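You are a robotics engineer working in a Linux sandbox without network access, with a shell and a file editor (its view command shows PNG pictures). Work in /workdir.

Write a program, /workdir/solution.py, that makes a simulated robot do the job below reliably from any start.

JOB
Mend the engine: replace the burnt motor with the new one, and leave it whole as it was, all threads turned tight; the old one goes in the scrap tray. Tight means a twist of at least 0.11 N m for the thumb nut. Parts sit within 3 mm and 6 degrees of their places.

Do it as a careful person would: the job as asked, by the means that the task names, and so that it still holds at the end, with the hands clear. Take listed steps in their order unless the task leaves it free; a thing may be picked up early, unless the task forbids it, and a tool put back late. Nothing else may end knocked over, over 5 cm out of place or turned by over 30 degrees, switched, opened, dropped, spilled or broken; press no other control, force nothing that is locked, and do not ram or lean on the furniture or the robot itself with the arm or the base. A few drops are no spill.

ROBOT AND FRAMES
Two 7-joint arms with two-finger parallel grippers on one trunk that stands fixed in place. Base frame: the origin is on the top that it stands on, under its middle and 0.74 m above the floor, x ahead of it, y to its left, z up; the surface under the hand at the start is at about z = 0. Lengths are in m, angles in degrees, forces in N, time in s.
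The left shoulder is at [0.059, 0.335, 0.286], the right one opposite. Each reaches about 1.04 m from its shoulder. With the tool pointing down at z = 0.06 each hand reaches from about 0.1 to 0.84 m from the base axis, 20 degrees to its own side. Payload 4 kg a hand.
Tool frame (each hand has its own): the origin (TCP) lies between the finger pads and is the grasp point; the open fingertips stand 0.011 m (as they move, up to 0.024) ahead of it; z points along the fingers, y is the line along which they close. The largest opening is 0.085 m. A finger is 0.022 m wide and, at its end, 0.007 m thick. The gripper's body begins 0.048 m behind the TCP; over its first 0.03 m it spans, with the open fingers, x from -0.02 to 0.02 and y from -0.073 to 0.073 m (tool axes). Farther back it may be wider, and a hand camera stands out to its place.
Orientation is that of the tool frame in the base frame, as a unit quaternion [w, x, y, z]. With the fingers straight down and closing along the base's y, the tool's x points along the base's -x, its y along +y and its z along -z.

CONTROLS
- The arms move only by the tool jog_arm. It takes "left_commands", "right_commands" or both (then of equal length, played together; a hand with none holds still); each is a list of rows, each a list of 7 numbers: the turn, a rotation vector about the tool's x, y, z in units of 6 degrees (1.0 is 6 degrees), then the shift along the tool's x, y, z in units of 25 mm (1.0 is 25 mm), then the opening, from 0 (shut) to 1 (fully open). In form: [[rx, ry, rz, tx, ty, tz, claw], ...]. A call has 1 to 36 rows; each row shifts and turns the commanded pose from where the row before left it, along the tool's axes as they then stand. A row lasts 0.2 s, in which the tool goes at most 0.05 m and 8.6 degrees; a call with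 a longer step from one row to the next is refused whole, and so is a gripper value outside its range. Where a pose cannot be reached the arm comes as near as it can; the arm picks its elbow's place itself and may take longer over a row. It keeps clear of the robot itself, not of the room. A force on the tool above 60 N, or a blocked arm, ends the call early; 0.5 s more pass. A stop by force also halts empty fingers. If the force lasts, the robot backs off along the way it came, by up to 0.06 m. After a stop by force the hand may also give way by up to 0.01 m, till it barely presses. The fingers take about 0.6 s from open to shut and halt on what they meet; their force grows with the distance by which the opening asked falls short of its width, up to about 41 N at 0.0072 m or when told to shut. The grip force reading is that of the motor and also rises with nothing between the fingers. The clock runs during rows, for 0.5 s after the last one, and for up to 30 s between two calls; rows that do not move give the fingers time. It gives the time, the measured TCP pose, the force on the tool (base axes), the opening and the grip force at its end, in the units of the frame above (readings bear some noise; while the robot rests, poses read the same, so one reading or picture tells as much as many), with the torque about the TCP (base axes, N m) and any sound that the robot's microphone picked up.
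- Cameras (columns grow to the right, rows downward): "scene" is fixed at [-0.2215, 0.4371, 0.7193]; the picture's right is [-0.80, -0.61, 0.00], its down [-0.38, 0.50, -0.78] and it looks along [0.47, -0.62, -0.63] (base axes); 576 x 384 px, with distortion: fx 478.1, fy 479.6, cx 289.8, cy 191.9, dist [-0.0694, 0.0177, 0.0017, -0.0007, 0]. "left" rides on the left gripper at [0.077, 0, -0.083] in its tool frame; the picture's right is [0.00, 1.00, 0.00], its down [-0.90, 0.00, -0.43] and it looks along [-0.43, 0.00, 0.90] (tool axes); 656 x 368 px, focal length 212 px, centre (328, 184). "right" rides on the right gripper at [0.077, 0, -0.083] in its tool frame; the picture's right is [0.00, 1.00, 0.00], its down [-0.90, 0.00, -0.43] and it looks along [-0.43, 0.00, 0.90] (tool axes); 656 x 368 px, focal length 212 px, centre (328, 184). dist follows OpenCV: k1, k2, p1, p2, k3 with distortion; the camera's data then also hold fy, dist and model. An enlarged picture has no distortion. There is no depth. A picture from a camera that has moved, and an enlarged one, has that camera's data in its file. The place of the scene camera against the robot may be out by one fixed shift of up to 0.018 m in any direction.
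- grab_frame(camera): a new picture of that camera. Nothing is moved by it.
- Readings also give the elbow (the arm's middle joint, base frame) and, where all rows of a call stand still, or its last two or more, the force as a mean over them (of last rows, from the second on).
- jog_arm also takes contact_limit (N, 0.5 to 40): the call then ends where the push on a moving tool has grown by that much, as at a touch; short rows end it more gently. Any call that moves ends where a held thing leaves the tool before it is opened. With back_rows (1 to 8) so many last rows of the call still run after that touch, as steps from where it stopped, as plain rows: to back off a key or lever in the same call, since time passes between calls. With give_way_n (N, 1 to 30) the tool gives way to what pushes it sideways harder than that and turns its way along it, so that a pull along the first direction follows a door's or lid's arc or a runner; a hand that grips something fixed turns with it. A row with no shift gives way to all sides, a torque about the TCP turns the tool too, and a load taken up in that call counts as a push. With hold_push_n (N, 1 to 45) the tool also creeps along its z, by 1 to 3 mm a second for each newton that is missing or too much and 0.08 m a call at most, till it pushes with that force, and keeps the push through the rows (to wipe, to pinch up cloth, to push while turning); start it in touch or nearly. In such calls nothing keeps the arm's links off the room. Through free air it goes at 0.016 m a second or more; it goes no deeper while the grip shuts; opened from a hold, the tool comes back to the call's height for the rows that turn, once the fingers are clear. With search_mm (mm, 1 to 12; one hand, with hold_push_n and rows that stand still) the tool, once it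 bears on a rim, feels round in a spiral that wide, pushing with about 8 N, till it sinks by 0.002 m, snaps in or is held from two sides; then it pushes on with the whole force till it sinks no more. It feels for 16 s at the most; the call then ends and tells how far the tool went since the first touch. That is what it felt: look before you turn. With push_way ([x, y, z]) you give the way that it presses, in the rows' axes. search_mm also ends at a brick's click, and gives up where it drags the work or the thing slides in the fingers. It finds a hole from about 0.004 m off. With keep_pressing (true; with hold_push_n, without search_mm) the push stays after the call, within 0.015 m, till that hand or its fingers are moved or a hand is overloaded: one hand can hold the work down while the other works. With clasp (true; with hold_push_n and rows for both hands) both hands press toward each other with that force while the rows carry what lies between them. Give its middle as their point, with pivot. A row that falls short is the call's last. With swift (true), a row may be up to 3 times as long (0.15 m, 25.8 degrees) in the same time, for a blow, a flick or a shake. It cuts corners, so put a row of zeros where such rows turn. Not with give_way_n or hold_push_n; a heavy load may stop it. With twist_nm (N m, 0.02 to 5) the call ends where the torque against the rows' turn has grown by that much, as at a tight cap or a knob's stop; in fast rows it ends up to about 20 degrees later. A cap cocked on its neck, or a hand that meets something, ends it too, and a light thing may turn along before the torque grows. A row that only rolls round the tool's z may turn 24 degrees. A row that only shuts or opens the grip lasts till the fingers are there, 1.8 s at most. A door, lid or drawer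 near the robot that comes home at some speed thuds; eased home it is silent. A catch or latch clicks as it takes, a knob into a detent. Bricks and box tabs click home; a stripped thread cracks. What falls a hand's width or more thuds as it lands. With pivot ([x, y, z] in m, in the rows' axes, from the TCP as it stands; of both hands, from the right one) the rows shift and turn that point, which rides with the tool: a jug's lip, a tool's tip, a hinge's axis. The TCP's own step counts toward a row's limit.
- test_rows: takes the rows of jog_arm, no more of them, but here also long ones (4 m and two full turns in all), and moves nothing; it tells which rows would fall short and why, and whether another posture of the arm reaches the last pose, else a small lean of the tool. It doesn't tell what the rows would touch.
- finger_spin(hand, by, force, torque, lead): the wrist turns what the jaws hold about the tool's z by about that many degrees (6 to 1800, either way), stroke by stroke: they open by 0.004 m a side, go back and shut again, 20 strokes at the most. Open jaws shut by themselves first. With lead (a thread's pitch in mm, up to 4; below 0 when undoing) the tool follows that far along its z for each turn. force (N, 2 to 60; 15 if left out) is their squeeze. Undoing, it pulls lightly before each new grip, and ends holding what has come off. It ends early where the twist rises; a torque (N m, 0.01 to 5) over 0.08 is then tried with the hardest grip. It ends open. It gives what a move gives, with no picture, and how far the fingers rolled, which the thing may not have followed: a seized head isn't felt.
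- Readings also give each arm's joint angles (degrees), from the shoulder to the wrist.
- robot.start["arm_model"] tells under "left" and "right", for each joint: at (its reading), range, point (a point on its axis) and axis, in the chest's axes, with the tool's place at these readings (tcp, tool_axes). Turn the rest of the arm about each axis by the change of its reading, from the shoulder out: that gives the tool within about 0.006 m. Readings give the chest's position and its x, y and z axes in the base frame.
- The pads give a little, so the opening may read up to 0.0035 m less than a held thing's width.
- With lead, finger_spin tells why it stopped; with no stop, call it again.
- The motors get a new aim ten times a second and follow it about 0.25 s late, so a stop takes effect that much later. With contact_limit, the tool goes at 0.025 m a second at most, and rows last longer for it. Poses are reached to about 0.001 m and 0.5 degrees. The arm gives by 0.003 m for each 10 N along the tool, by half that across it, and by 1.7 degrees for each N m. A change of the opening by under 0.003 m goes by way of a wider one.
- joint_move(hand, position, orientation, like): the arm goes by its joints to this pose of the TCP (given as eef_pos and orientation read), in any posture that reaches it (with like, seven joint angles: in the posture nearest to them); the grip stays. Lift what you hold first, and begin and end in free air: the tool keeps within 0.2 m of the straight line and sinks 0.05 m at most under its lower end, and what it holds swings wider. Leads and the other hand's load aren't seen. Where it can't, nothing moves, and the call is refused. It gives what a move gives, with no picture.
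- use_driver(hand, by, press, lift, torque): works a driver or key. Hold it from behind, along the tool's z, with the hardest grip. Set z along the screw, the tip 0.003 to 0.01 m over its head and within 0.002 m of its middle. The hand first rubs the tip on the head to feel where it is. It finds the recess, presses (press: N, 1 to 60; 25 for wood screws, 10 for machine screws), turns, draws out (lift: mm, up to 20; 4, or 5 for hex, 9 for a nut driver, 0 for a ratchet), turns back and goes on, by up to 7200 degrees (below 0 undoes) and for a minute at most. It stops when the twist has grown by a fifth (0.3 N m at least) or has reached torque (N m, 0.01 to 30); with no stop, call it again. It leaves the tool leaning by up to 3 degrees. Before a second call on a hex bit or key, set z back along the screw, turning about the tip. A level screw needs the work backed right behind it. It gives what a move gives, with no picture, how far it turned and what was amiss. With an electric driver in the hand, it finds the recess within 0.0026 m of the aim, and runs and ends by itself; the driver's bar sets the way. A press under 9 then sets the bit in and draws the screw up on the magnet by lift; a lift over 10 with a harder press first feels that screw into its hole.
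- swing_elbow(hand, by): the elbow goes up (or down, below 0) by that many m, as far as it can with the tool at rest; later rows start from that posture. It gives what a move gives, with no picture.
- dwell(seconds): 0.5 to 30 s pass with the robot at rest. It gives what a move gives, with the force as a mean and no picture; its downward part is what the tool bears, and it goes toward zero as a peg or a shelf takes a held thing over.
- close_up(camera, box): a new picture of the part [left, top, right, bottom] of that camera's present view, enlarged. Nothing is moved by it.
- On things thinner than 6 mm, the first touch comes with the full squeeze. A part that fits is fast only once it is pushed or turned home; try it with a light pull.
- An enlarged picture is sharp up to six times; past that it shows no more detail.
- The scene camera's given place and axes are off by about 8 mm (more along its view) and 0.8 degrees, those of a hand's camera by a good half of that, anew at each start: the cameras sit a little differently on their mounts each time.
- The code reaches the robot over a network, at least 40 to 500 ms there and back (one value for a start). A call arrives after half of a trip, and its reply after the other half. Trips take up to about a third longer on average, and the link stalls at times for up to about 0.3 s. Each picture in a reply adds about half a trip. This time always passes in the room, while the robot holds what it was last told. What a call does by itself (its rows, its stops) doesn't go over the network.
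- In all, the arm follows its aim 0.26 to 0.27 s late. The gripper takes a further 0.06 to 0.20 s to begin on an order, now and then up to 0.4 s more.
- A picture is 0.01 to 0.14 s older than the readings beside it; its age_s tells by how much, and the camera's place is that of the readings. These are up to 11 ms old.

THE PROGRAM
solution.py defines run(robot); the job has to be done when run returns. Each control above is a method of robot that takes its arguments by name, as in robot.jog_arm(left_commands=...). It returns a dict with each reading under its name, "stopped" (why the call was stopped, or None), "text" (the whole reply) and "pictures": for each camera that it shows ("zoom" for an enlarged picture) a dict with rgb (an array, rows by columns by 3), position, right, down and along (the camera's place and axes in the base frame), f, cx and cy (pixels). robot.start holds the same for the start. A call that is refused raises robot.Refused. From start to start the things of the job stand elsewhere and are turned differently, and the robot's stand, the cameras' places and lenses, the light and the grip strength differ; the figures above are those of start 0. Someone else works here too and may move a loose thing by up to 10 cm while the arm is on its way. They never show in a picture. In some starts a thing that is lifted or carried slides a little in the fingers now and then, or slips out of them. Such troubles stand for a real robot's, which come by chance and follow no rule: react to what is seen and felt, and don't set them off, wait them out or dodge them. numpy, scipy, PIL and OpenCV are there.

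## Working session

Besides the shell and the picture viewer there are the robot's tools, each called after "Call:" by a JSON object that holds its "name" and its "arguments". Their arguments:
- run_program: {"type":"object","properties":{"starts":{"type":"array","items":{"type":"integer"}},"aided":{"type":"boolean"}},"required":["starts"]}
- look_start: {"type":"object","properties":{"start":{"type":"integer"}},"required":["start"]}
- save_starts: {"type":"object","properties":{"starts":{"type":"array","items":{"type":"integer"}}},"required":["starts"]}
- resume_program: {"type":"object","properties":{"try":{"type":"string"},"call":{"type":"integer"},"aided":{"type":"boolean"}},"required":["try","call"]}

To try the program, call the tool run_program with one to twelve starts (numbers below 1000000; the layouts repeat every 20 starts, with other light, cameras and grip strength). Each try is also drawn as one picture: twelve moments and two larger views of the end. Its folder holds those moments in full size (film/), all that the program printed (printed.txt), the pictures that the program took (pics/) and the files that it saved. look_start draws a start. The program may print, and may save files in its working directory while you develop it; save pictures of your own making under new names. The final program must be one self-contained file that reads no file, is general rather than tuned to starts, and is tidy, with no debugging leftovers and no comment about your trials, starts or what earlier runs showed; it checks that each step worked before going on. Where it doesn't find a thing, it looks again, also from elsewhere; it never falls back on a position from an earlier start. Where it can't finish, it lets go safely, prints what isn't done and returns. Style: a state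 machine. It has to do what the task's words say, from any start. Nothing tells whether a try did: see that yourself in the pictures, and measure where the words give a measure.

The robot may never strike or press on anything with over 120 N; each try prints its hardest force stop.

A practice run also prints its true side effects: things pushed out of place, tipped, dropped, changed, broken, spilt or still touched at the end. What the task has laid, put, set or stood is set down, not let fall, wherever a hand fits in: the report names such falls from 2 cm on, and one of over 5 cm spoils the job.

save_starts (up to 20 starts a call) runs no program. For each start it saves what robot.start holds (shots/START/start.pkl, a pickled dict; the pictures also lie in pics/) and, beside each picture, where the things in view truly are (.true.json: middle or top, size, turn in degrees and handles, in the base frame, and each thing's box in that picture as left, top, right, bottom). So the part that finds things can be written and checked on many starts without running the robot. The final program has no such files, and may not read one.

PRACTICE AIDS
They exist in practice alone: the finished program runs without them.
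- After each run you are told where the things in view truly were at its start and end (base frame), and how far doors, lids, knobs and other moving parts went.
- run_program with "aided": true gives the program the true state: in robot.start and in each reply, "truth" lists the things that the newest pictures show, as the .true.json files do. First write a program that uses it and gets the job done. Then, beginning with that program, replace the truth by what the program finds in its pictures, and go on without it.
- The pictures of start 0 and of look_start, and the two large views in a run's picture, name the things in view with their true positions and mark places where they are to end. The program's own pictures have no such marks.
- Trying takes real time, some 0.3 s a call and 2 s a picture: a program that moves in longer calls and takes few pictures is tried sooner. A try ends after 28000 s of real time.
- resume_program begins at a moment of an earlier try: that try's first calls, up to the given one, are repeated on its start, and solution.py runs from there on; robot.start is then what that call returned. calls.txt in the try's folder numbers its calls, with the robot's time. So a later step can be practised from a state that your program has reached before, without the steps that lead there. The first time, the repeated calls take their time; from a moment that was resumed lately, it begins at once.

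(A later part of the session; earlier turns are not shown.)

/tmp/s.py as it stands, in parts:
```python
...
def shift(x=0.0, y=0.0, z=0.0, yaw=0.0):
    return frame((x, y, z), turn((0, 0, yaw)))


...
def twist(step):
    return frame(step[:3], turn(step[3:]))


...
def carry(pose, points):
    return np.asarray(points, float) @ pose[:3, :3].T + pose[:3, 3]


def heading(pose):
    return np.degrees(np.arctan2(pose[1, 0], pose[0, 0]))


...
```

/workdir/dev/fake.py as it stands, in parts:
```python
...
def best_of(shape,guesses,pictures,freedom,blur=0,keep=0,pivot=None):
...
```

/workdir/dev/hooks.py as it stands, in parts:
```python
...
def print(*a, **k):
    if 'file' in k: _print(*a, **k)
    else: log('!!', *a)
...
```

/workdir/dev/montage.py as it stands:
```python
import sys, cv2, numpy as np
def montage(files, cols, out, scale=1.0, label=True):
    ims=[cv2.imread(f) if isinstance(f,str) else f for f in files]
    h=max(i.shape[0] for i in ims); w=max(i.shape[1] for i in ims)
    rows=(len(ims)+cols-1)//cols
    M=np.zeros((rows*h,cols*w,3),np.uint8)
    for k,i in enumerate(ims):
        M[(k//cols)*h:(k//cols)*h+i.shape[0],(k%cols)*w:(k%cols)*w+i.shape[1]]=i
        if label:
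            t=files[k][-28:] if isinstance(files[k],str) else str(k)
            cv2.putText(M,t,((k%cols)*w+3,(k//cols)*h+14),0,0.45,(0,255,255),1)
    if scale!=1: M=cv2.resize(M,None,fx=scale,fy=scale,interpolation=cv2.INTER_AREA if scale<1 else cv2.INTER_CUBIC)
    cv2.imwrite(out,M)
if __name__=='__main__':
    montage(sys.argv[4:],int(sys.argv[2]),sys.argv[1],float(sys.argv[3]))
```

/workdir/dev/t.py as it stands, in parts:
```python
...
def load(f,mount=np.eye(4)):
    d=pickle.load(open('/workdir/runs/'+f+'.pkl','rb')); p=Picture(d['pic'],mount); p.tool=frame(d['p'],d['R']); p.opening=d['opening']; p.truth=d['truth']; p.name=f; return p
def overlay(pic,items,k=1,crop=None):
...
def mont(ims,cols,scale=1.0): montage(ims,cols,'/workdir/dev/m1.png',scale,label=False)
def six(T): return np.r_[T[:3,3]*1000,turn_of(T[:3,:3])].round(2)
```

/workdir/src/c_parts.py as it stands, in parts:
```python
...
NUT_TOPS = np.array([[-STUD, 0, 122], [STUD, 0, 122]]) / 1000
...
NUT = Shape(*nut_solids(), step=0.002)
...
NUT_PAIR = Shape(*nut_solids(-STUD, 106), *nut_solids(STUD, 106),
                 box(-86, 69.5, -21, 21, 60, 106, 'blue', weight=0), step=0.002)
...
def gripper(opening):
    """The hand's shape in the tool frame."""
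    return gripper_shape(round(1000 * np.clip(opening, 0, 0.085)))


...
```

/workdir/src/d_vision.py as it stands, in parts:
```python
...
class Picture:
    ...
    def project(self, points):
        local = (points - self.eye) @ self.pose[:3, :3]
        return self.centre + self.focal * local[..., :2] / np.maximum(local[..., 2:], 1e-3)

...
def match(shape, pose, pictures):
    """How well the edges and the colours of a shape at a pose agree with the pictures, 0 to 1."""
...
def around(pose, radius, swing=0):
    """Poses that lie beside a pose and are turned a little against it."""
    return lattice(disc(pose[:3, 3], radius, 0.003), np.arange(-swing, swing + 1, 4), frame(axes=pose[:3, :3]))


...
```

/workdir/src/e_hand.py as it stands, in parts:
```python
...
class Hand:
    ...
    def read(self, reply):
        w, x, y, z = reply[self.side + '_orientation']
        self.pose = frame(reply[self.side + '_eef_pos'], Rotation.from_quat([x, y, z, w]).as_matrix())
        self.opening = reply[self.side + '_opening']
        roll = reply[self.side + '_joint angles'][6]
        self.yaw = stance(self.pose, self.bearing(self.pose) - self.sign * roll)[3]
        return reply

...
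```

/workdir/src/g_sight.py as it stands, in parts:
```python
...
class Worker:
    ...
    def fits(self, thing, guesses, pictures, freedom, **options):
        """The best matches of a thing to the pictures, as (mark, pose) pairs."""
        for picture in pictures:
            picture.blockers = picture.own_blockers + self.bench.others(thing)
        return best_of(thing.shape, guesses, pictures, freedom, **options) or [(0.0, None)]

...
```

```bash
cd /workdir && cat src/h_job.py
```

```text
# ----------------------------------------------------------- state machine

TIGHT = 0.18           # N m, with a margin over what the job asks for
STROKE = 340           # how far the wrist turns a nut before it takes a new grip
MOST_VISITS = 8        # to one state, for one part


class State(Enum):
    SURVEY = auto()
    PLAN = auto()
    FIND = auto()
    MEASURE = auto()
    UNSCREW = auto()
    PICK = auto()
    LAY_ASIDE = auto()
    SCRAP = auto()
    FIT = auto()
    SCREW_DOWN = auto()
    TIGHTEN = auto()
    CHECK = auto()
    RECOVER = auto()
    GIVE_UP = auto()
    DONE = auto()


class Job(Worker):
    """Each state has a method of its name, which gives the next state."""

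    def __init__(self, robot):
        super().__init__(robot)
        self.idle_hand = Hand(robot, 'right')
        self.part = None
        self.surveyed = False
        self.engine_measured = True
        self.visits = Counter()
        self.shunned = []

    def run(self):
        state = State.SURVEY
        while state is not State.DONE:
            state = self.step(state)

    def step(self, state):
        self.visits[state, self.part] += 1
        if self.visits[state, self.part] > MOST_VISITS and state not in (State.PLAN, State.GIVE_UP):
            state = State.GIVE_UP
        try:
            return getattr(self, state.name.lower())()
        except Trouble as trouble:
            print(f'{state.name}{", " + self.part.name if self.part else ""}: {trouble}')
            return State.RECOVER

    def survey(self):
        """Clears the right hand away, finds the things and learns how the camera sits."""
        bench, hand = self.bench, self.hand
        for arm, goal in ((self.idle_hand, pointing((0.38, -0.5, 0.38), 90)), (hand, self.overview_pose())):
            arm.reach(raised(arm.pose, max(0.38 - arm.pose[2, 3], 0)), goal)
        self.mount = np.eye(4)
        overview = self.look(disc((0.3, 0, 0), 0.3, 0.1))
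        engine = self.sight_engine(overview)
        self.sight_leaflet(overview)
        pictures, seen = [], []
        for place, yaw in (((0, 0.05, 0.18), -90), ((-0.05, 0.05, 0.28), 0), ((0, -0.04, 0.18), 90),
                           ((-0.05, -0.02, 0.17), 0), ((-0.02, 0, 0.27), -90)):
            hand.reach(engine @ pointing(place, yaw))
            picture = self.look(carry(engine, NUT_TOPS), 0.035)
            mark, pose = best_of(NUT_PAIR, [around(engine, 0.021, 4)], [picture], (10, 10, 10, 1, 1, 3))[0]
            if mark >= SURE:
                pictures.append(picture)
                seen.append(picture.project(carry(pose, NUT_TOPS)))
        if len(pictures) < 4:
            raise Trouble('the thumb nuts are not seen well enough')
        self.mount, bench.chassis.pose = calibrate(pictures, seen, engine)
        for part in (bench.burnt, *bench.stack[1:]):
            part.pose = bench.home(part)
        overview.pose = overview.given @ self.mount
        self.sight_leaflet(overview)
        bench.board.pose = bench.chassis.pose
        if not self.confirm(bench.board, [overview], radius=0.06):
            raise Trouble('the service board is not to be seen')
        bench.wall.pose = bench.board.pose
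        bench.motor.last = bench.board.pose @ shift(-0.18)
        bench.tray.pose = bench.board.pose @ shift(0.149, 0, 0.009)
        if not self.confirm(bench.tray, [overview]):
            bench.tray.lose()
        self.travel(bench.board.pose @ pointing((-0.46, 0.27, 0.26), 0))
        bench.spare_room = self.look(disc(carry(bench.board.pose, (-0.45, 0.3, 0)), 0.21, 0.03))
        self.surveyed = True
        return State.PLAN

    def overview_pose(self):
        """A high pose to look over the bench from; another one at each visit."""
        x, y = ((0.25, 0.03), (0.23, -0.08), (0.27, 0.12))[(self.visits[State.SURVEY, None] - 1) % 3]
        return pointing((x, y, 0.36), 180)

    @staticmethod
    def sight_engine(picture):
        places = disc((0.2, 0, 0.106), 0.25, 0.005)
        blue = picture.sample(picture.likeness('blue'), picture.project(places)) > 0.5
        guesses = lattice(places[blue] * (1, 1, 0), range(0, 360, 4))
        found = best_of(ENGINE, [guesses], [picture], (5, 5, 5, 1, 1, 4), 0.003, 4)
        if not found or found[0][0] < SURE:
            raise Trouble('the engine is not to be seen')
        return shift(*found[0][1][:2, 3], 0, heading(found[0][1]))

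    def sight_leaflet(self, picture):
        guesses = lattice(disc((0.45, 0, 0), 0.17, 0.008), range(-126, -53, 2))
        found = best_of(LEAFLET, [guesses], [picture], (10, 10, 1, 0.3, 0.3, 3), 0.006, 4)
        if not found or found[0][0] < LIKELY:
            raise Trouble('the leaflet is not to be seen')
        self.bench.leaflet.pose = found[0][1]

    def in_place(self, part):
        return part.tight if part in self.bench.nuts else self.bench.at_home(part)

    def due(self):
        """The part that is next to go to its final place."""
        bench = self.bench
        if not bench.scrapped():
            return bench.burnt
        return next((part for part in bench.stack if not self.in_place(part)), None)

    def plan(self):
        bench = self.bench
        if not self.surveyed:
            return State.SURVEY
        lost = [thing for thing in bench.things if thing.pose is None and thing is not bench.motor]
        if lost:
            self.part = bench.held or lost[0]
            return State.LAY_ASIDE if bench.held else State.FIND
        due = self.due()
        covers = [part for part in bench.stack if due and bench.on_engine(part) and part.level > due.level
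                  and (due is not bench.burnt or bench.on_engine(due))]
        self.part = bench.held or max(covers[::-1], key=lambda part: part.level, default=due)
        if bench.held:
            if bench.held is not due or covers or not bench.hold.ready:
                return State.LAY_ASIDE
            return State.SCRAP if due is bench.burnt else State.FIT
        if self.part is None:
            return State.CHECK
        if self.part.pose is None:
            return State.FIND
        if self.part in bench.nuts and self.part.turns > 0:
            return State.UNSCREW if covers else State.SCREW_DOWN
        if not covers and due is not bench.burnt and not self.engine_measured:
            return State.MEASURE
        return State.PICK

    def find(self):
        self.search(self.part)
        return State.PLAN

    def measure(self):
        """Measures the chassis, and the part that has just been put on it."""
        bench, part = self.bench, self.part
        span = carry(bench.chassis.pose, [(-0.075, -0.03, 0.043), (0.075, 0.03, 0.043), *NUT_TOPS])
        pictures = self.two_views(span, 0.005)
        if not self.confirm(bench.chassis, pictures, (2, 2, 0.2, 0.1, 0.1, 2), 0.009):
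            raise Trouble('the chassis is not where it was')
        self.engine_measured = True
        if bench.on_engine(part) and not self.confirm(part, pictures, (3, 3, 3, 2, 3, 4), 0.009):
            part.lose()
        return State.PLAN

    def come_over(self, part, tool, width):
        """Brings the open hand in front of a part and looks whether it is still there."""
        self.travel(self.bench.hover(tool), width + SPREAD)
        if not self.confirm(part, [self.look_at(part)]):
            part.lose()
            raise Trouble('it is not where it was')

    def go_round(self, part, tool):
        """Takes the open fingers to both sides of a part."""
        if self.hand.go(tool, step=0.005, contact_limit=6):
            self.shunned.append(tool)
            part.lose()
            raise Trouble('the fingers met something on the way in')
        self.hand.settle(tool, 0.001)

    def pick(self):
        bench, hand, part = self.bench, self.hand, self.part
        before = part.pose
        hold = self.choose_hold(part)
        self.come_over(part, part.pose @ hold.tool, hold.width)
        if apart(before, part.pose)[0] > 0.005:
            return State.PLAN
        tool = part.pose @ hold.tool
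        self.go_round(part, tool)
        hand.grip(0)
        if abs(hand.opening + 0.001 - hold.width) > 0.0035:
            hand.grip(hold.width + SPREAD)
            part.lose()
            raise Trouble('the fingers did not close on it')
        x, _, z = (inverse(tool) @ hand.pose)[:3, 3]
        self.engine_measured &= not bench.on_engine(part)
        bench.held, bench.hold = part, hold._replace(tool=hold.tool @ shift(x, 0, z))
        self.back_off()
        self.check_grip()
        return State.PLAN

    def choose_hold(self, part):
        for margin in (0.0012, -0.004):
            for hold in self.bench.free_holds(part, part.pose, margin=margin):
                tool = part.pose @ hold.tool
                if not self.is_shunned(tool) and self.hand.can_reach(self.bench.hover(tool), tool):
                    return hold
        part.lose()
        raise Trouble('there is no way to take hold of it')

    def is_shunned(self, tool):
        """Whether the hand has been stopped twice on its way to this pose."""
        return sum(apart(tool, other)[0] < 0.004 and apart(tool, other)[1] < 8 for other in self.shunned) > 1

    def check_grip(self):
        if self.hand.opening < 0.5 * self.bench.hold.width:
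            raise Trouble('it has slipped out of the fingers')

    def bring(self, pose):
        """Carries the held part to a pose; tells whether it still sits as it did."""
        self.travel(pose @ self.bench.hold.tool)
        self.check_grip()
        return self.check_hold()

    def let_go(self):
        bench, hand = self.bench, self.hand
        bench.held.pose = hand.pose @ inverse(bench.hold.tool)
        hand.grip(hand.opening + SPREAD)
        bench.held = None

    def set_down(self, places):
        """Sets the held part down at the first of the places that the arm can reach."""
        bench, hand, part = self.bench, self.hand, self.part
        pose = next((pose for pose in places if not self.is_shunned(pose @ bench.hold.tool) and hand.can_reach(
            bench.hover(pose @ bench.hold.tool), pose @ bench.hold.tool)), None)
        if pose is None:
            raise Trouble('there is no place to set it down')
        if not self.bring(raised(pose, 0.035)):
            return State.PLAN
        tool = pose @ bench.hold.tool
        touched = hand.go(raised(tool, 0.006), step=0.005, contact_limit=5) or \
            hand.go(raised(tool, -0.012), step=0.002, contact_limit=4)
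        self.check_grip()
        if not touched or hand.pose[2, 3] > tool[2, 3] + 0.008:
            self.shunned.append(tool)
            raise Trouble('it did not come down on what was to bear it')
        self.let_go()
        part.pose = part.settled(part.pose, bench.floor(part.middle()[None], part)[0])
        self.travel(bench.hover(hand.pose))
        if not self.confirm(part, [self.look_at(part)]):
            part.lose()
        return State.PLAN

    def lay_aside(self):
        return self.set_down(self.bench.free_places())

    def scrap(self):
        bench = self.bench
        places = [bench.tray.pose @ shift(0, 0, 0.004, yaw) @ bench.burnt.rests[0] for yaw in (0, 180)]
        return self.set_down(pose for pose in places if self.hand.wound(pose @ bench.hold.tool) < 166)

    def fit(self):
        """Lowers the held part over the studs, or into the motor's seat."""
        bench, hand, part = self.bench, self.hand, self.part
        seat, play = bench.home(part), 0.001
        if part in bench.nuts:
            wound_up = hand.bearing(seat @ bench.hold.tool) + STROKE / 2
            seat = raised(seat, Nut.TURNS * PITCH) @ shift(yaw=wound_up - heading(seat @ bench.hold.tool))
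            play = 0.0017
        above = raised(seat, STUD_TIP + 0.014 - seat[2, 3])
        if not self.bring(above):
            return State.PLAN
        self.engine_measured = False
        tool = seat @ bench.hold.tool
        start = raised(tool, 0.008) if part is bench.motor else raised(above, -0.009) @ bench.hold.tool
        if not hand.go(start, step=0.005, contact_limit=5):
            hand.settle(start)
        if not self.lower(tool[2, 3], play):
            bench.hold = bench.hold._replace(ready=self.visits[State.FIT, part] % 2 == 1)
            raise Trouble('it does not go down to its seat')
        if part in bench.nuts:
            bench.held, part.pose, part.turns = None, seat, 0.0
            part.turns += hand.roll(STROKE, 15, PITCH, twist_nm=0.08, hold_push_n=3) / 360 + 0.01
            return State.SCREW_DOWN
        self.let_go()
        return State.MEASURE

    def lower(self, height, play):
        """Lowers the load to a height, feeling for the way where it catches."""
        hand = self.hand
        for _ in range(4):
            hand.go(raised(hand.pose, height - 0.004 - hand.pose[2, 3]), step=0.003, contact_limit=5)
            caught = hand.pose[2, 3]
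            if caught > height + play:
                hand.feel_in()
            self.check_grip()
            if hand.pose[2, 3] < height + (2 * play if caught - hand.pose[2, 3] < 0.0005 else play):
                return True
        return False

    def over_nut(self, nut, wind):
        """The tool pose for turning a nut on its stud, with the wrist wound by an angle."""
        lift = max(Nut.TURNS - nut.turns, 0) * PITCH
        place = (*nut.pose[:2, 3], nut.home[2, 3] + lift + 0.002 + fingertip(0.022))
        return pointing(place, self.hand.bearing(pointing(place, 0)) + wind)

    def take_nut(self, nut, wind):
        """Takes a new grip on a nut that is on its stud."""
        hand = self.hand
        if apart(hand.pose, self.over_nut(nut, wind))[0] > 0.008:
            self.come_over(nut, self.over_nut(nut, wind), 0.022)
            if hand.go(self.over_nut(nut, wind), step=0.005, contact_limit=6):
                raise Trouble('the fingers met something on the way in')
        else:
            hand.grip(0.031)
            hand.roll(hand.yaw - hand.bearing(hand.pose) - wind, 22)
        hand.settle(self.over_nut(nut, wind), 0.001)
        hand.grip(0.015)
        if not 0.0185 < hand.opening < 0.025:
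            hand.grip(0.038)
            nut.lose()
            nut.turns = 0.0
            raise Trouble('the fingers did not close on it')

    def unscrew(self):
        bench, hand, nut = self.bench, self.hand, self.part
        self.engine_measured = nut.tight = False
        for _ in range(12):
            self.take_nut(nut, -STROKE / 2)
            turns = nut.turns - hand.roll(-STROKE, 20, PITCH) / 360
            nut.turns = max(turns, 0.01)
            if turns < -0.2:
                hand.grip(0)
                gripped = hand.pose
                if not hand.go(raised(gripped, 0.008), step=0.0012, contact_limit=3.5):
                    foot = nut.home[2, 3] + Nut.TURNS * PITCH
                    nut.pose, nut.turns = shift(*gripped[:2, 3], foot, heading(gripped)), 0.0
                    bench.held, bench.hold = nut, Hold(inverse(nut.pose) @ gripped, 0.022, True)
                    self.back_off()
                    self.check_grip()
                    return State.PLAN
        raise Trouble('it does not come off')

    def screw_down(self):
        hand, nut = self.hand, self.part
        stops = 0
        while nut.turns < Nut.TURNS + 3:
            self.take_nut(nut, STROKE / 2)
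            press = {'hold_push_n': 3} if nut.turns < 1.5 else {}
            angle = hand.roll(STROKE, 15, PITCH, twist_nm=0.08, **press)
            nut.turns += angle / 360
            if angle < STROKE - 10:
                stops += 1
                if nut.turns > Nut.TURNS - 0.4:
                    return State.TIGHTEN
                if stops > 3:
                    print(f'The {nut.name} binds before it is down.')
                    return State.UNSCREW
        print(f'The {nut.name} does not come down.')
        nut.turns = 0.01
        return State.UNSCREW

    def tighten(self):
        nut = self.part
        nut.turns = Nut.TURNS
        self.take_nut(nut, 60)
        if not any(self.hand.tighten(TIGHT) for _ in range(3)):
            raise Trouble('it does not get tight')
        self.hand.grip(0.038)
        nut.pose, nut.tight = self.bench.home(nut), True
        return State.MEASURE

    def check(self):
        """Looks over the finished engine and the tray, and takes the hand away."""
        bench = self.bench
        for things in ((bench.body, *bench.nuts), (bench.tray, bench.burnt)):
            pictures = self.two_views(np.vstack([carry(thing.pose, thing.shape.points) for thing in things]), 0.005)
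            for thing in things:
                if not self.confirm(thing, pictures):
                    thing.lose()
                    raise Trouble(f'the {thing.name} is not where it was')
        if self.due():
            return State.PLAN
        self.travel(raised(self.hand.pose, max(0.3 - self.hand.pose[2, 3], 0)))
        print('The engine is mended, both nuts are tight and the burnt motor is in the scrap tray.')
        return State.DONE

    def recover(self):
        """Finds out whether the part is still held, and gets the hand clear."""
        bench, hand = self.bench, self.hand
        hand.grip(hand.width)
        if bench.held and hand.opening < 0.5 * bench.hold.width:
            bench.held.pose = hand.pose @ inverse(bench.hold.tool)
            bench.held.lose()
            bench.held, self.engine_measured = None, False
        elif not bench.held and hand.width < hand.opening - 0.002:
            hand.grip(hand.opening + SPREAD)
        if not bench.held and self.surveyed:
            hand.go(bench.hover(hand.pose), step=0.005, contact_limit=7)
        self.back_off()
        return State.PLAN

    def give_up(self):
        """Sets down what is held, takes the hand away and tells what is left to do."""
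        bench, hand = self.bench, self.hand
        for action in (self.lay_aside, self.lay_aside, self.put_straight_down):
            try:
                if bench.held:
                    action()
            except Trouble as trouble:
                print(trouble)
        try:
            hand.grip(hand.opening + SPREAD)
            hand.go(raised(hand.pose, max(0.25 - hand.pose[2, 3], 0)), step=0.005, contact_limit=7)
        except Trouble as trouble:
            print(trouble)
        if not self.surveyed:
            print('Not done: nothing has been changed.')
            return State.DONE
        if bench.tray.pose is None or not bench.scrapped():
            print('Not done: the burnt motor is not known to be in the scrap tray.')
        for part in bench.stack:
            if not self.in_place(part):
                print(f'Not done: the {part.name} is not known to be fitted.')
        return State.DONE

    def put_straight_down(self):
        self.hand.go(raised(self.hand.pose, -self.hand.pose[2, 3]), step=0.004, contact_limit=5)
        self.let_go()


def run(robot):
    Job(robot).run()
```

```bash
cd /workdir && cat dev/t.py; grep -v '^    #' runs/013_start1/log.txt | cut -c1-220; sed -n 1,30p runs/013_start1/log.txt | grep '^    #' | cut -c1-200
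```

```text
import glob,pickle,sys,time
exec(''.join(open(f).read() for f in sorted(glob.glob('/workdir/src/[a-d]_*.py'))))
sys.path.insert(0,'/workdir/dev')
from montage import montage
np.set_printoptions(precision=4,suppress=True,linewidth=200)
def load(f,mount=np.eye(4)):
    d=pickle.load(open('/workdir/runs/'+f+'.pkl','rb')); p=Picture(d['pic'],mount); p.tool=frame(d['p'],d['R']); p.opening=d['opening']; p.truth=d['truth']; p.name=f; return p
def overlay(pic,items,k=1,crop=None):
    im=cv2.resize(pic.rgb[:,:,::-1],None,fx=k,fy=k,interpolation=cv2.INTER_CUBIC)
    allp=[]
    for shape,pose in items:
        e=seen_edges(shape,pose,pic)
        if not len(e): continue
        P=carry(pose,e[:,:3]); d=e[:,3:6]@pose[:3,:3].T*0.0005
        for a,b in zip(pic.project(P-d),pic.project(P+d)):
            cv2.line(im,tuple(int(v) for v in ((a+.5)*k-.5)*16),tuple(int(v) for v in ((b+.5)*k-.5)*16),(255,0,255),1,cv2.LINE_AA,4); allp.append(a*k)
    if crop and allp:
        c=(np.min(allp,0)+np.max(allp,0))/2; im=cv2.getRectSubPix(im,crop,(float(int(c[0]))+.5*(1-crop[0]%2),float(int(c[1]))+.5*(1-crop[1]%2)))
    cv2.putText(im,getattr(pic,'name','')[-28:],(3,12),0,0.4,(0,255,255),1)
    return im
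def mont(ims,cols,scale=1.0): montage(ims,cols,'/workdir/dev/m1.png',scale,label=False)
def six(T): return np.r_[T[:3,3]*1000,turn_of(T[:3,:3])].round(2)
SURVEY None #1 t 0.0
!! SURVEY: the views of the engine do not agree
RECOVER None #14 t 28.7
PLAN None #15 t 30.4
SURVEY None #15 t 30.4
!! SURVEY: the views of the engine do not agree
RECOVER None #28 t 55.7
PLAN None #29 t 57.4
SURVEY None #29 t 57.4
!! SURVEY: the views of the engine do not agree
RECOVER None #42 t 82.2
PLAN None #43 t 84.0
SURVEY None #43 t 84.0
  CAL 5 [-0.2  2.4 -9. ] [-0.47  0.02 -0.75] engine [180.3  18.8] -89.42
  FIT confirm service board pics [46] n 3748 marks [0.73, 0.73, 0.61] [181.4  48.5  10.9] yaw -89.2 tilt 0.0 | ERR [ 1.4 -1.5 -0.1] true yaw -90.0 tilt 0 cpu 0.2
  FIT confirm scrap tray pics [46] n 328 marks [0.8, 0.77, 0.7] [ 183.4 -130.1   18.8] yaw -89.5 tilt 0.1 | ERR [ 3.4 -0.1 -0.2] true yaw -90.0 tilt 0 cpu 0.1
UNSCREW front nut #58 t 114.1
  FIT confirm front nut pics [60] n 110 marks [0.62, 0.62, 0.62] [179.7 -29.2 114. ] yaw -89.5 tilt 0.0 | ERR [-0.3 -0.2 -0. ] true yaw -90.0 tilt 0 cpu 0.2
LAY_ASIDE front nut #106 t 235.7
  FIT check_hold front nut pics [109] n 1431 marks [0.42, 0.4, 0.39] [464.7 394.2  28.7] yaw -88.9 tilt 9.4 | ERR [ -0.3  10.2 -13.3] true yaw -62.0 tilt 1 cpu 0.2
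LAY_ASIDE front nut #109 t 242.3
  FIT check_hold front nut pics [112] n 1431 marks [0.42, 0.4, 0.39] [467.2 385.8  34.2] yaw -89.1 tilt 6.4 | ERR [  0.2  13.8 -23.8] true yaw -62.0 tilt 9 cpu 0.2
LAY_ASIDE front nut #112 t 244.6
  FIT check_hold front nut pics [115] n 1431 marks [0.48, 0.47, 0.41] [466.7 386.8  34.4] yaw -89.4 tilt 13.0 | ERR [ -0.3  15.8 -33.6] true yaw -61.0 tilt 16 cpu 0.2
LAY_ASIDE front nut #115 t 246.8
  FIT check_hold front nut pics [118] n 1431 marks [0.43, 0.34, 0.34] [467.  379.8  46.5] yaw -89.3 tilt 10.0 | ERR [  0.    5.8 -33.5] true yaw -59.0 tilt 29 cpu 0.2
LAY_ASIDE front nut #118 t 249.4
  FIT check_hold front nut pics [121] n 1431 marks [0.49, 0.49, 0.44] [466.6 381.7  44.3] yaw -88.8 tilt 6.6 | ERR [ -0.4  12.7 -30.7] true yaw -61.0 tilt 19 cpu 0.2
LAY_ASIDE front nut #121 t 251.7
  FIT check_hold front nut pics [124] n 1431 marks [0.43, 0.4, 0.39] [467.6 383.8  33.9] yaw -89.4 tilt 1.7 | ERR [ -0.4  10.8 -40.1] true yaw -60.0 tilt 25 cpu 0.2
LAY_ASIDE front nut #124 t 253.9
  FIT check_hold front nut pics [127] n 1431 marks [0.35, 0.33, 0.28] [465.6 382.   41.5] yaw -89.2 tilt 2.5 | ERR [ -1.4  10.  -42.5] true yaw -60.0 tilt 27 cpu 0.2
!! LAY_ASIDE, front nut: it did not come down on what was to bear it
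RECOVER front nut #129 t 261.5
LAY_ASIDE front nut #131 t 264.4
  FIT check_hold front nut pics [134] n 1431 marks [0.51, 0.38, 0.27] [467.2 381.6  48.5] yaw -89.5 tilt 1.5 | ERR [ -0.8   8.6 -36.5] true yaw -60.0 tilt 27 cpu 0.2
LAY_ASIDE front nut #134 t 265.9
  FIT check_hold front nut pics [137] n 1431 marks [0.36, 0.33, 0.3] [466.5 382.2  36.9] yaw -89.0 tilt 2.9 | ERR [ -1.5   8.2 -42.1] true yaw -59.0 tilt 29 cpu 0.2
  FIT check_hold front nut pics [140] n 1431 marks [0.46, 0.46, 0.33] [467.6 381.5  47.9] yaw -89.2 tilt 2.8 | ERR [ -0.4  10.5 -37.1] true yaw -60.0 tilt 26 cpu 0.2
!! Not done: the burnt motor is not known to be in the scrap tray.
!! Not done: the new motor is not known to be fitted.
!! Not done: the rear nut is not known to be fitted.
!! Not done: the front nut is not known to be fitted.
END 289.5
    #2 4.8 r 14r w85  at [ 380.1 -499.2  380.4] [-269.7   -0.1    0.2] f[0.7, 0.1, 0.0] tz-0.01 o85.1 q7 120.6 
    #3 8.1 l 12r w85  at [249.9  30.5 358.8] [-180.     0.2   -0. ] f[-0.6, -0.7, -1.1] tz-0.02 o85.3 q7 103.8 
    #5 12.2 l 6r w85  at [231.3  19.9 180.8] [-180.    -0.2    0.1] f[0.2, 0.4, 0.3] tz0.0 o85.3 q7 87.9 
    #7 16.4 l 13r w85  at [228.   70.6 279.9] [-89.7  -0.4  -0.2] f[-0.1, 0.2, 0.0] tz0.03 o85.3 q7 28.8 
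    #9 20.5 l 13r w85  at [140.4  20.9 179. ] [0.1 0.5 0.3] f[-0.2, -0.1, 0.2] tz0.0 o85.3 q7 -87.7 
    #11 24.7 l 13r w85  at [160.2  71.  170.4] [-90.2  -0.1  -0.2] f[-1.0, 0.4, -0.5] tz-0.04 o85.3 q7 -0.1 
    #13 28.7 l 12r w85  at [179.8  41.  270.8] [-179.5   -0.2    0.2] f[-0.6, -0.2, -0.3] tz0.02 o85.3 q7 74.3 
    #15 30.4 l 1r w85  at [179.8  41.2 270.6] [-179.7   -0.1   -0. ] f[0.7, -0.7, 0.0] tz0.01 o85.3 q7 74.3 
    #16 32.4 r 2r w85  at [ 380.  -501.3  380.1] [89.8  0.2 -0.1] f[1.0, -0.2, 0.6] tz0.02 o85.1 q7 120.9 
    #17 34.9 l 8r w85  at [229.3 -80.4 358.7] [-180.1    0.2    0.1] f[0.2, 0.6, -0.6] tz0.0 o85.3 q7 80.8 
    #19 39.1 l 6r w85  at [231.6  13.1 179.5] [-180.1    0.2    0.1] f[-0.4, -0.6, 0.4] tz0.01 o85.3 q7 71.9 
    #21 43.3 l 13r w85  at [228.8  65.2 280.6] [-90.   -0.6  -0.4] f[-0.6, 0.5, 0.2] tz0.0 o85.3 q7 20.0 
    #23 47.4 l 13r w85  at [139.6  13.9 179.9] [-0.2  0.3  0.2] f[0.0, 0.0, 0.2] tz0.02 o85.3 q7 -91.9 
    #25 51.6 l 13r w85  at [159.7  65.1 169.7] [-90.2  -0.3  -0.2] f[0.4, -0.2, 0.0] tz0.04 o85.3 q7 -11.4 
    #27 55.7 l 13r w85  at [180.5  33.6 269.5] [-180.1    0.1    0.1] f[-0.1, 0.1, 0.3] tz-0.02 o85.3 q7 61.0 
    #29 57.4 l 1r w85  at [180.4  33.6 269.4] [-179.9    0.1    0. ] f[-0.3, -0.4, 0.3] tz-0.01 o85.3 q7 60.9 
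    #30 58.7 r 2r w85  at [ 379.8 -499.2  379.7] [89.8 -0.4 -0.2] f[-0.3, -0.2, -0.2] tz-0.03 o85.1 q7 119.9 
    #31 61.3 l 8r w85  at [270.4 120.9 360.5] [-179.9   -0.     0.1] f[0.2, 0.4, 0.6] tz-0.01 o85.3 q7 79.2 
    #33 65.5 l 7r w85  at [228.5  21.  179.8] [-179.9    0.3    0.1] f[0.3, 0.7, 0.2] tz-0.02 o85.3 q7 61.7 
    #35 69.8 l 13r w85  at [230.3  69.9 279.3] [-90.   -0.3  -0.2] f[-0.9, -0.5, 0.3] tz-0.01 o85.3 q7 5.2 
    #37 74.0 l 13r w85  at [138.9  21.1 180.3] [ 0.2  0.2 -0.1] f[-0.2, -0.2, 0.4] tz0.02 o85.3 q7 -95.6 
```

```bash
cd /workdir && cat > dev/x1.py <<'E'
exec(open('/workdir/dev/t.py').read())
F=pickle.load(open('runs/013_start1/fits.pkl','rb'))
ims=[]
for f in F:
    if f['who']=='check_hold' and f['pics'][0] in (109,112):
        d=pickle.load(open(f"runs/013_start1/p{f['pics'][0]}.pkl",'rb'))
        p=load(f"013_start1/p{f['pics'][0]}",d['mount']); p.blockers=p.own_blockers=[(gripper(p.opening),p.tool)]
        print(p.opening,six(f['prior']),match(NUT,f['prior'],[p]),[t for t in p.truth if t['name']=='thumb nut'])
        ims+= [overlay(p,[(NUT,f['prior'])]),overlay(p,[(NUT,f['found'][0][1])])]
mont(ims,2)
E
python3 dev/x1.py; grep -n '^    #' runs/013_start1/log.txt | sed -n 45,95p | cut -c1-220
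```

```text
0.0218 [465.21 383.15  33.08  -0.39   0.23 -88.86] 0.4383151581225865 [{'name': 'thumb nut', 'centre': [0.18, 0.067, 0.114], 'size': [0.022, 0.022, 0.016], 'yaw': -90.0, 'tilt': 0, 'foot_top_z': [0.106, 0.122]}, {'name': 'thumb nut', 'centre': [0.465, 0.384, 0.042], 'size': [0.022, 0.022, 0.016], 'yaw': -62.0, 'tilt': 1, 'foot_top_z': [0.034, 0.05]}]
0.0218 [467.45 380.21  35.91   0.16   0.01 -89.19] 0.33701786970207154 [{'name': 'thumb nut', 'centre': [0.18, 0.067, 0.114], 'size': [0.022, 0.022, 0.016], 'yaw': -90.0, 'tilt': 0, 'foot_top_z': [0.106, 0.122]}, {'name': 'thumb nut', 'centre': [0.467, 0.372, 0.058], 'size': [0.022, 0.022, 0.016], 'yaw': -62.0, 'tilt': 9, 'foot_top_z': [0.048, 0.069]}]
63:    #72 154.4 l 1r w31  at [179.6 -28.8 133.7] [-241.2    0.4   -0.1] f[0.5, -0.2, 0.7] tz-0.02 o31.2 q7 113.0 
64:    #73 155.5 l 1r w31  at [180.5 -29.1 133.5] [-241.8    0.    -0.4] f[-1.1, 0.1, 0.6] tz0.02 o31.2 q7 113.1 
65:    #74 156.6 l 1r w31  at [179.3 -29.5 134.1] [-241.3   -0.1    0.3] f[0.2, 0.1, 0.1] tz0.01 o31.2 q7 113.2 
66:    #75 158.1 l 1r w15  at [179.2 -29.3 133.8] [-241.2   -0.1    0.5] f[-0.7, -1.3, -0.1] tz-0.01 o21.6 q7 113.2 
67:    #76 163.5 l 17r w15  at [178.8 -29.2 133.8] [-261.3   -0.1    0.1] f[-0.1, 0.9, 0.1] tz0.02 o21.6 q7 -119.3 
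68:    #77 165.0 l 1r w31  at [178.9 -29.3 133.8] [-261.3   -0.1    0.1] f[-0.1, -0.3, -0.2] tz0.0 o31.2 q7 -119.2 
69:    #78 170.6 l 16r w31  at [179.3 -29.4 133.6] [-241.5   -0.2    0.5] f[-0.2, 0.9, -0.9] tz-0.01 o31.2 q7 113.1 
70:    #79 171.7 l 1r w31  at [179.2 -29.1 134.5] [-241.5    0.1   -0.5] f[0.5, -0.3, -0.4] tz0.01 o31.2 q7 112.5 
71:    #80 172.7 l 1r w31  at [180.2 -28.7 134.6] [-242.    -0.     0.2] f[0.1, -0.6, -0.3] tz0.02 o31.2 q7 113.5 
72:    #81 173.8 l 1r w31  at [180.  -29.1 134.4] [-241.4    0.     0.3] f[0.5, -1.1, 0.3] tz-0.02 o31.2 q7 113.1 
73:    #82 175.1 l 1r w15  at [179.1 -29.4 134.3] [-241.5    0.     0.3] f[-0.8, -0.7, 0.7] tz0.01 o22.0 q7 113.0 
74:    #83 180.5 l 17r w15  at [179.6 -29.6 134.6] [-261.3   -0.1   -0.2] f[0.2, 1.6, -0.2] tz0.02 o22.0 q7 -120.7 
75:    #84 181.8 l 1r w31  at [179.6 -29.7 134.7] [-261.4   -0.2   -0.1] f[-0.4, 0.0, -1.1] tz0.03 o30.6 q7 -120.6 
76:    #85 187.3 l 16r w31  at [180.3 -29.8 134.9] [-242.    -0.     0.2] f[-0.6, -0.4, -0.9] tz0.0 o30.5 q7 112.7 
77:    #86 188.4 l 1r w31  at [179.  -28.4 135.2] [-241.2    0.3   -0. ] f[0.0, 0.4, -0.2] tz0.0 o30.5 q7 111.8 
78:    #87 189.4 l 1r w31  at [179.4 -29.5 135. ] [-241.2   -0.1   -0.5] f[0.8, -0.2, 0.2] tz0.0 o30.1 q7 111.4 
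79:    #88 190.5 l 1r w31  at [179.7 -29.5 135.3] [-241.7   -0.2    0.3] f[0.0, 0.5, -0.1] tz0.06 o30.7 q7 112.5 
80:    #89 192.5 l 1r w15  at [180.  -29.4 135.3] [-241.7   -0.2    0.3] f[1.4, 0.5, 0.3] tz-0.02 o21.6 q7 112.5 
81:    #90 197.9 l 17r w15  at [179.7 -29.4 135.5] [-261.6   -0.     0.3] f[0.5, 0.0, 0.5] tz0.03 o21.6 q7 -119.1 
82:    #91 199.2 l 1r w31  at [179.7 -29.4 135.5] [-261.7   -0.2    0.3] f[0.2, 1.4, -0.2] tz0.01 o31.1 q7 -119.1 
83:    #92 204.7 l 16r w31  at [180.7 -28.9 135.7] [-241.6   -0.3    0.6] f[0.1, 0.2, 0.4] tz0.02 o31.1 q7 114.6 
84:    #93 205.8 l 1r w31  at [179.1 -29.5 135.8] [-241.3    0.1   -0.5] f[-0.5, 0.8, 0.4] tz0.01 o31.1 q7 113.5 
85:    #94 206.8 l 1r w31  at [179.5 -28.6 135.7] [-241.4    0.     0.3] f[1.0, -0.2, -0.5] tz0.01 o31.1 q7 114.2 
86:    #95 208.3 l 1r w15  at [179.3 -28.8 135.7] [-241.4    0.     0.3] f[-1.6, -0.5, 0.4] tz0.01 o21.7 q7 114.2 
87:    #96 213.8 l 17r w15  at [179.1 -28.9 136.2] [-261.2   -0.     0.2] f[-2.0, 1.8, 0.1] tz-0.01 o21.0 q7 -119.7 
88:    #97 215.0 l 1r w31  at [179.6 -29.5 136.5] [-261.7   -0.     0.2] f[-0.5, 0.1, -0.1] tz-0.01 o31.0 q7 -119.5 
89:    #98 220.6 l 16r w31  at [179.1 -29.3 135.6] [-241.4   -0.     0.4] f[-0.6, 1.1, 0.5] tz0.01 o31.0 q7 114.1 
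90:    #99 221.7 l 1r w31  at [180.3 -28.3 136.6] [-241.2    0.1   -0.5] f[-0.6, -1.1, -0.3] tz-0.02 o31.0 q7 113.5 
91:    #100 222.8 l 1r w31  at [179.8 -30.5 136.6] [-241.8    0.     0.3] f[-1.4, 0.3, -0.3] tz0.01 o31.0 q7 114.5 
92:    #101 223.8 l 1r w31  at [179.5 -28.5 136.9] [-241.8    0.     0.3] f[0.2, 0.5, 0.2] tz0.0 o31.0 q7 114.4 
93:    #102 225.6 l 1r w15  at [179.  -28.8 137. ] [-241.8   -0.4   -0.2] f[-1.6, -1.3, 0.2] tz0.0 o21.8 q7 113.9 
94:    #103 231.0 l 17r w15  at [179.4 -28.6 137.8] [-261.6    0.2   -0.3] f[0.2, 0.1, 0.4] tz0.01 o21.8 q7 -120.5 
95:    #104 232.1 l 1r w0  at [179.4 -28.5 137.8] [-261.6    0.2   -0.3] f[1.2, -0.1, 0.2] tz-0.03 o21.8 q7 -120.3 
96:    #105 234.3 l 7r w0 {'contact_limit': 3.5} at [179.6 -28.3 145.8] [-261.6    0.2   -0.3] f[-0.8, 0.0, 0.5] tz0.07 o21.8 q7 -121.1 
97:    #106 235.7 l 2r w0 {'contact_limit': 7} at [179.8 -29.  155.3] [-261.6    0.    -0.3] f[0.3, 0.2, -0.9] tz-0.02 o21.8 q7 -122.1 
99:    #108 242.3 l 26r w0  at [465.4 383.2  60. ] [-88.9  -0.3   0.7] f[-0.7, 0.5, -0.8] tz-0.02 o21.8 q7 113.3 
102:    #111 244.6 l 2r w0  at [467.7 374.4  76.6] [-89.3  -9.5   0. ] f[0.3, 1.0, 0.0] tz0.0 o21.8 q7 123.7 
105:    #114 246.8 l 1r w0  at [466.9 374.9  85.7] [-89.5 -15.9  -0.1] f[-0.1, -0.4, -0.3] tz-0.01 o21.8 q7 129.9 
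108:    #117 249.4 l 2r w0  at [467.7 382.2  96.2] [-89.4 -28.8   0.3] f[0.4, 0.0, -0.7] tz-0.04 o21.8 q7 139.6 
111:    #120 251.7 l 2r w0  at [466.9 374.9  92.3] [-88.9 -19.   -0.3] f[-0.3, -0.4, -0.4] tz0.0 o21.8 q7 131.6 
114:    #123 253.9 l 1r w0  at [468.  380.1  91.6] [-89.4 -25.6   0.1] f[0.3, 0.1, -1.2] tz-0.01 o21.8 q7 137.4 
117:    #126 256.1 l 1r w0  at [466.4 379.8 100.7] [-89.5 -27.3   0. ] f[-0.2, -0.1, -0.6] tz-0.04 o21.8 q7 138.9 
119:    #128 258.8 l 6r w0 {'contact_limit': 5} at [467.  379.5  71.7] [-89.  -27.3  -0.1] f[0.3, 0.5, -0.2] tz-0.02 o21.8 q7 140.8 
120:    #129 261.5 l 9r w0 {'contact_limit': 4} at [467.5 379.4  52.9] [-89.  -27.4  -0.2] f[0.5, -0.6, -1.4] tz-0.04 o21.8 q7 142.3 
123:    #130 262.6 l 1r w0  at [467.5 379.4  53.1] [-89.  -27.3  -0.1] f[0.9, -0.1, 0.1] tz0.0 o21.8 q7 142.3 
124:    #131 264.4 l 5r w0 {'contact_limit': 7} at [467.4 378.5  78.4] [-89.  -27.3  -0.1] f[0.5, 0.3, -0.1] tz-0.04 o21.8 q7 139.9 
126:    #133 265.9 l 1r w0  at [467.5 380.  101.2] [-89.5 -27.2   0.1] f[0.1, -0.4, 0.1] tz-0.02 o21.8 q7 137.9 
129:    #136 268.0 l 1r w0  at [467.1 381.   95.7] [-89.  -28.5   0.1] f[0.1, 0.2, -0.6] tz0.02 o21.8 q7 139.3 
131:    #139 270.2 l 1r w0  at [467.5 378.2 101.5] [-89.3 -25.7  -0.3] f[-0.3, -0.4, -0.2] tz-0.02 o21.8 q7 137.2 
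133:    #141 276.0 l 26r w0 {'contact_limit': 5} at [466.4 377.9  26.8] [-89.1 -25.7  -0.4] f[0.4, 1.1, 0.9] tz-0.02 o21.8 q7 144.0 stopped in row 21 (left hand): the force on the tool changed by as much as was asked; th
134:    #142 277.4 l 1r w38  at [466.5 377.8  26.7] [-89.1 -25.8  -0.4] f[-0.1, -0.2, -0.5] tz0.02 o37.7 q7 144.0 
```

View /workdir/dev/m1.png

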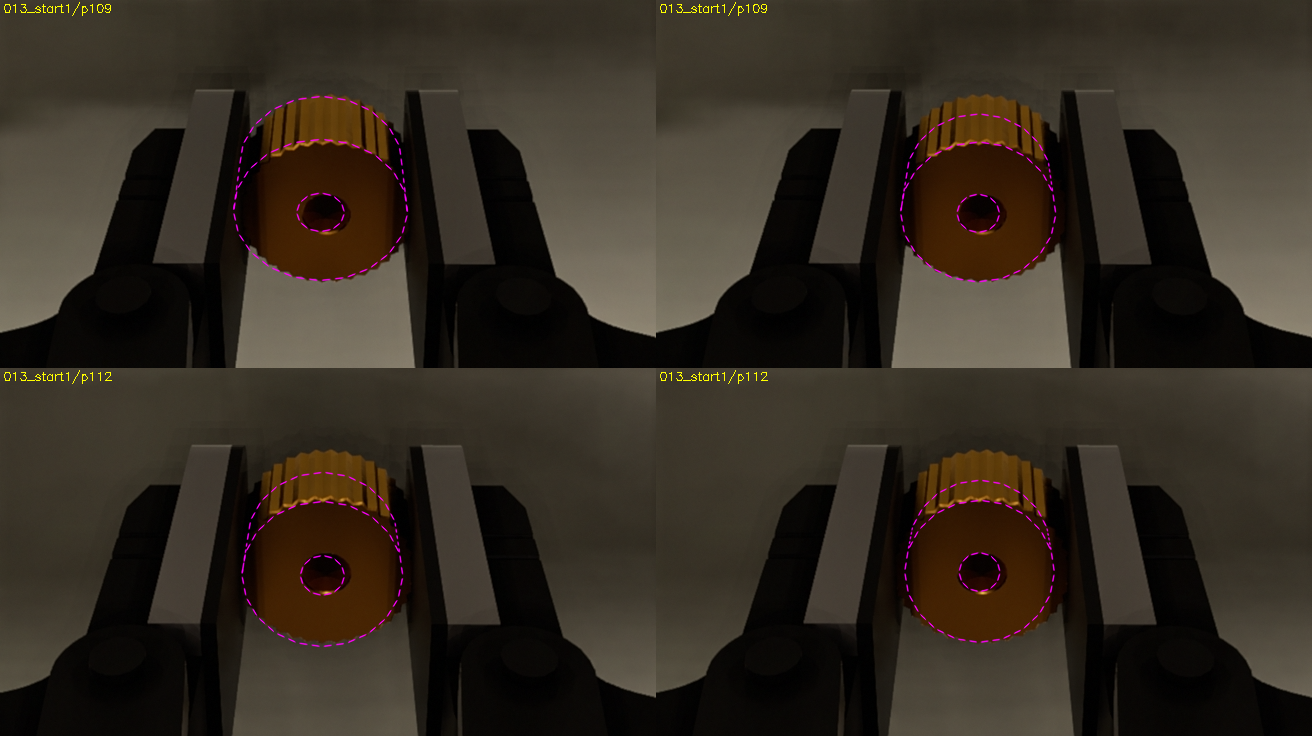

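```bash
cd /workdir && cat > dev/x2.py <<'E'
exec(open('/workdir/dev/t.py').read())
ims=[]
for base in (4,18,32,46):
    ov=load(f'013_start1/p{base}')
    engine=shift(0.18,0.019,0,-90)
    pics=[];seen=[]
    for k in range(1,6):
        p=load(f'013_start1/p{base+2*k}')
        r=best_of(NUT_PAIR, [around(engine, 0.021, 4)], [p], (10, 10, 10, 1, 1, 3))
        mark,pose=r[0]
        print(base+2*k,[round(m,2) for m,_ in r],six(pose),round(p.focal))
        pics.append(p); seen.append(p.project(carry(pose,NUT_TOPS)))
        if base in(4,): ims.append(overlay(p,[(NUT_PAIR,pose)]))
    def misses(values):
        tops = carry(shift(values[6], values[7], 0, values[8]), NUT_TOPS)
        errors = []
        for picture, pixels in zip(pics, seen):
            picture.pose = picture.given @ twist(values[:6])
            errors += list((picture.project(tops) - pixels).ravel() / picture.focal / 0.001)
        return np.r_[errors, values[:3] / 0.006, values[3:6] / 0.7]
    best = least_squares(misses, np.r_[np.zeros(6), engine[:2, 3], heading(engine)],x_scale=[1e-3] * 3 + [0.3] * 3 + [1e-3] * 2 + [0.3]).x
    print(best, misses(best)[:-6].std()); print(misses(best)[:-6].reshape(-1,4).round(1))
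mont(ims,2)
E
python3 dev/x2.py
```

```text
6 [0.84, 0.84, 0.4] [180.2   18.98 -10.72   0.11   0.22 -89.92] 548
8 [0.79, 0.5, 0.39] [178.34  18.89 -10.01  -0.16   0.36 -89.96] 492
10 [0.43, 0.42, 0.27] [179.27  21.96  -6.52   1.04   0.9  -88.87] 559
12 [0.82, 0.32, 0.3] [180.38  18.58 -11.26  -0.02  -0.32 -89.83] 304
14 [0.78, 0.51, 0.32] [179.65  19.7  -10.79  -0.02   0.38 -89.93] 957
[  0.0014   0.0028  -0.009   -0.2652  -0.3296  -0.2031   0.1794   0.0188 -89.5032] 3.671577655480877
[[ 2.2 -3.2 -3.5  0.7]
 [ 1.5  1.6 -0.8  0.8]
 [ 8.6 -8.4 -3.2  3.9]
 [ 1.2  6.7 -3.   0.7]
 [-0.4 -2.5 -2.  -0.4]]
20 [0.82, 0.39, 0.32] [180.37  18.77 -10.75   0.06   0.05 -89.93] 544
22 [0.8, 0.51, 0.38] [178.08  19.04 -10.56  -0.17   0.52 -89.96] 493
24 [0.46, 0.45, 0.33] [179.11  15.8   -7.36  -0.63  -0.65 -90.92] 560
26 [0.83, 0.38, 0.28] [181.    18.17 -11.01   0.15  -0.64 -89.85] 304
28 [0.77, 0.77, 0.33] [179.58  19.53 -10.72  -0.01   0.31 -89.94] 949
[  0.0008   0.0028  -0.0093  -0.2536  -0.3408  -0.2417   0.1797   0.0181 -90.0201] 3.0513105732004195
[[ 0.8  3.1 -3.3  0.5]
 [ 1.1  0.2  3.1 -1.5]
 [ 2.8  2.6 -6.9 -7.6]
 [ 0.4  3.3  3.7 -1.4]
 [-0.6  1.5 -1.4  0.1]]
34 [0.51, 0.35, 0.33] [180.77  15.09  -6.52  -0.92  -0.93 -89.25] 548
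36 [0.77, 0.49, 0.38] [178.48  19.04 -10.25  -0.16   0.34 -89.91] 490
38 [0.45, 0.44, 0.27] [179.22  21.45  -6.75   0.78   0.95 -89.04] 564
40 [0.81, 0.31, 0.3] [180.29  18.31 -11.07  -0.11  -0.37 -89.88] 304
42 [0.77, 0.53, 0.32] [179.58  19.47 -10.64  -0.05   0.35 -89.95] 957
[  0.0016   0.0019  -0.0086  -0.3813  -0.3253  -0.2929   0.1796   0.0183 -89.3145] 4.397735815148624
[[-0.5 -1.3  8.4 -7.2]
 [ 1.3  1.  -1.  -2. ]
 [ 8.  -2.8 -0.9  5.8]
 [-0.9  7.4 -8.2 -1. ]
 [-2.2 -0.8 -4.   2. ]]
48 [0.83, 0.83, 0.35] [180.18  18.96 -10.83   0.04   0.22 -89.92] 548
50 [0.77, 0.49, 0.38] [178.25  19.46 -10.25  -0.11   0.43 -89.98] 486
52 [0.45, 0.43, 0.28] [179.35  21.43  -6.6    0.89   0.8  -88.95] 564
54 [0.82, 0.31, 0.29] [180.58  18.35 -11.02   0.01  -0.44 -89.83] 302
56 [0.77, 0.76, 0.31] [179.8   19.7  -10.76  -0.04   0.37 -89.93] 957
[  0.0014   0.0034  -0.0089  -0.0956  -0.344   -0.2171   0.1794   0.0188 -89.5083] 3.3651313920335566
[[ 2.2 -2.7 -3.6  0.9]
 [ 1.7  1.6 -0.6  0.3]
 [ 7.9 -7.7 -3.6  3.2]
 [ 1.2  5.9 -2.3  0.8]
 [-0.4 -2.1 -2.  -0.1]]
```

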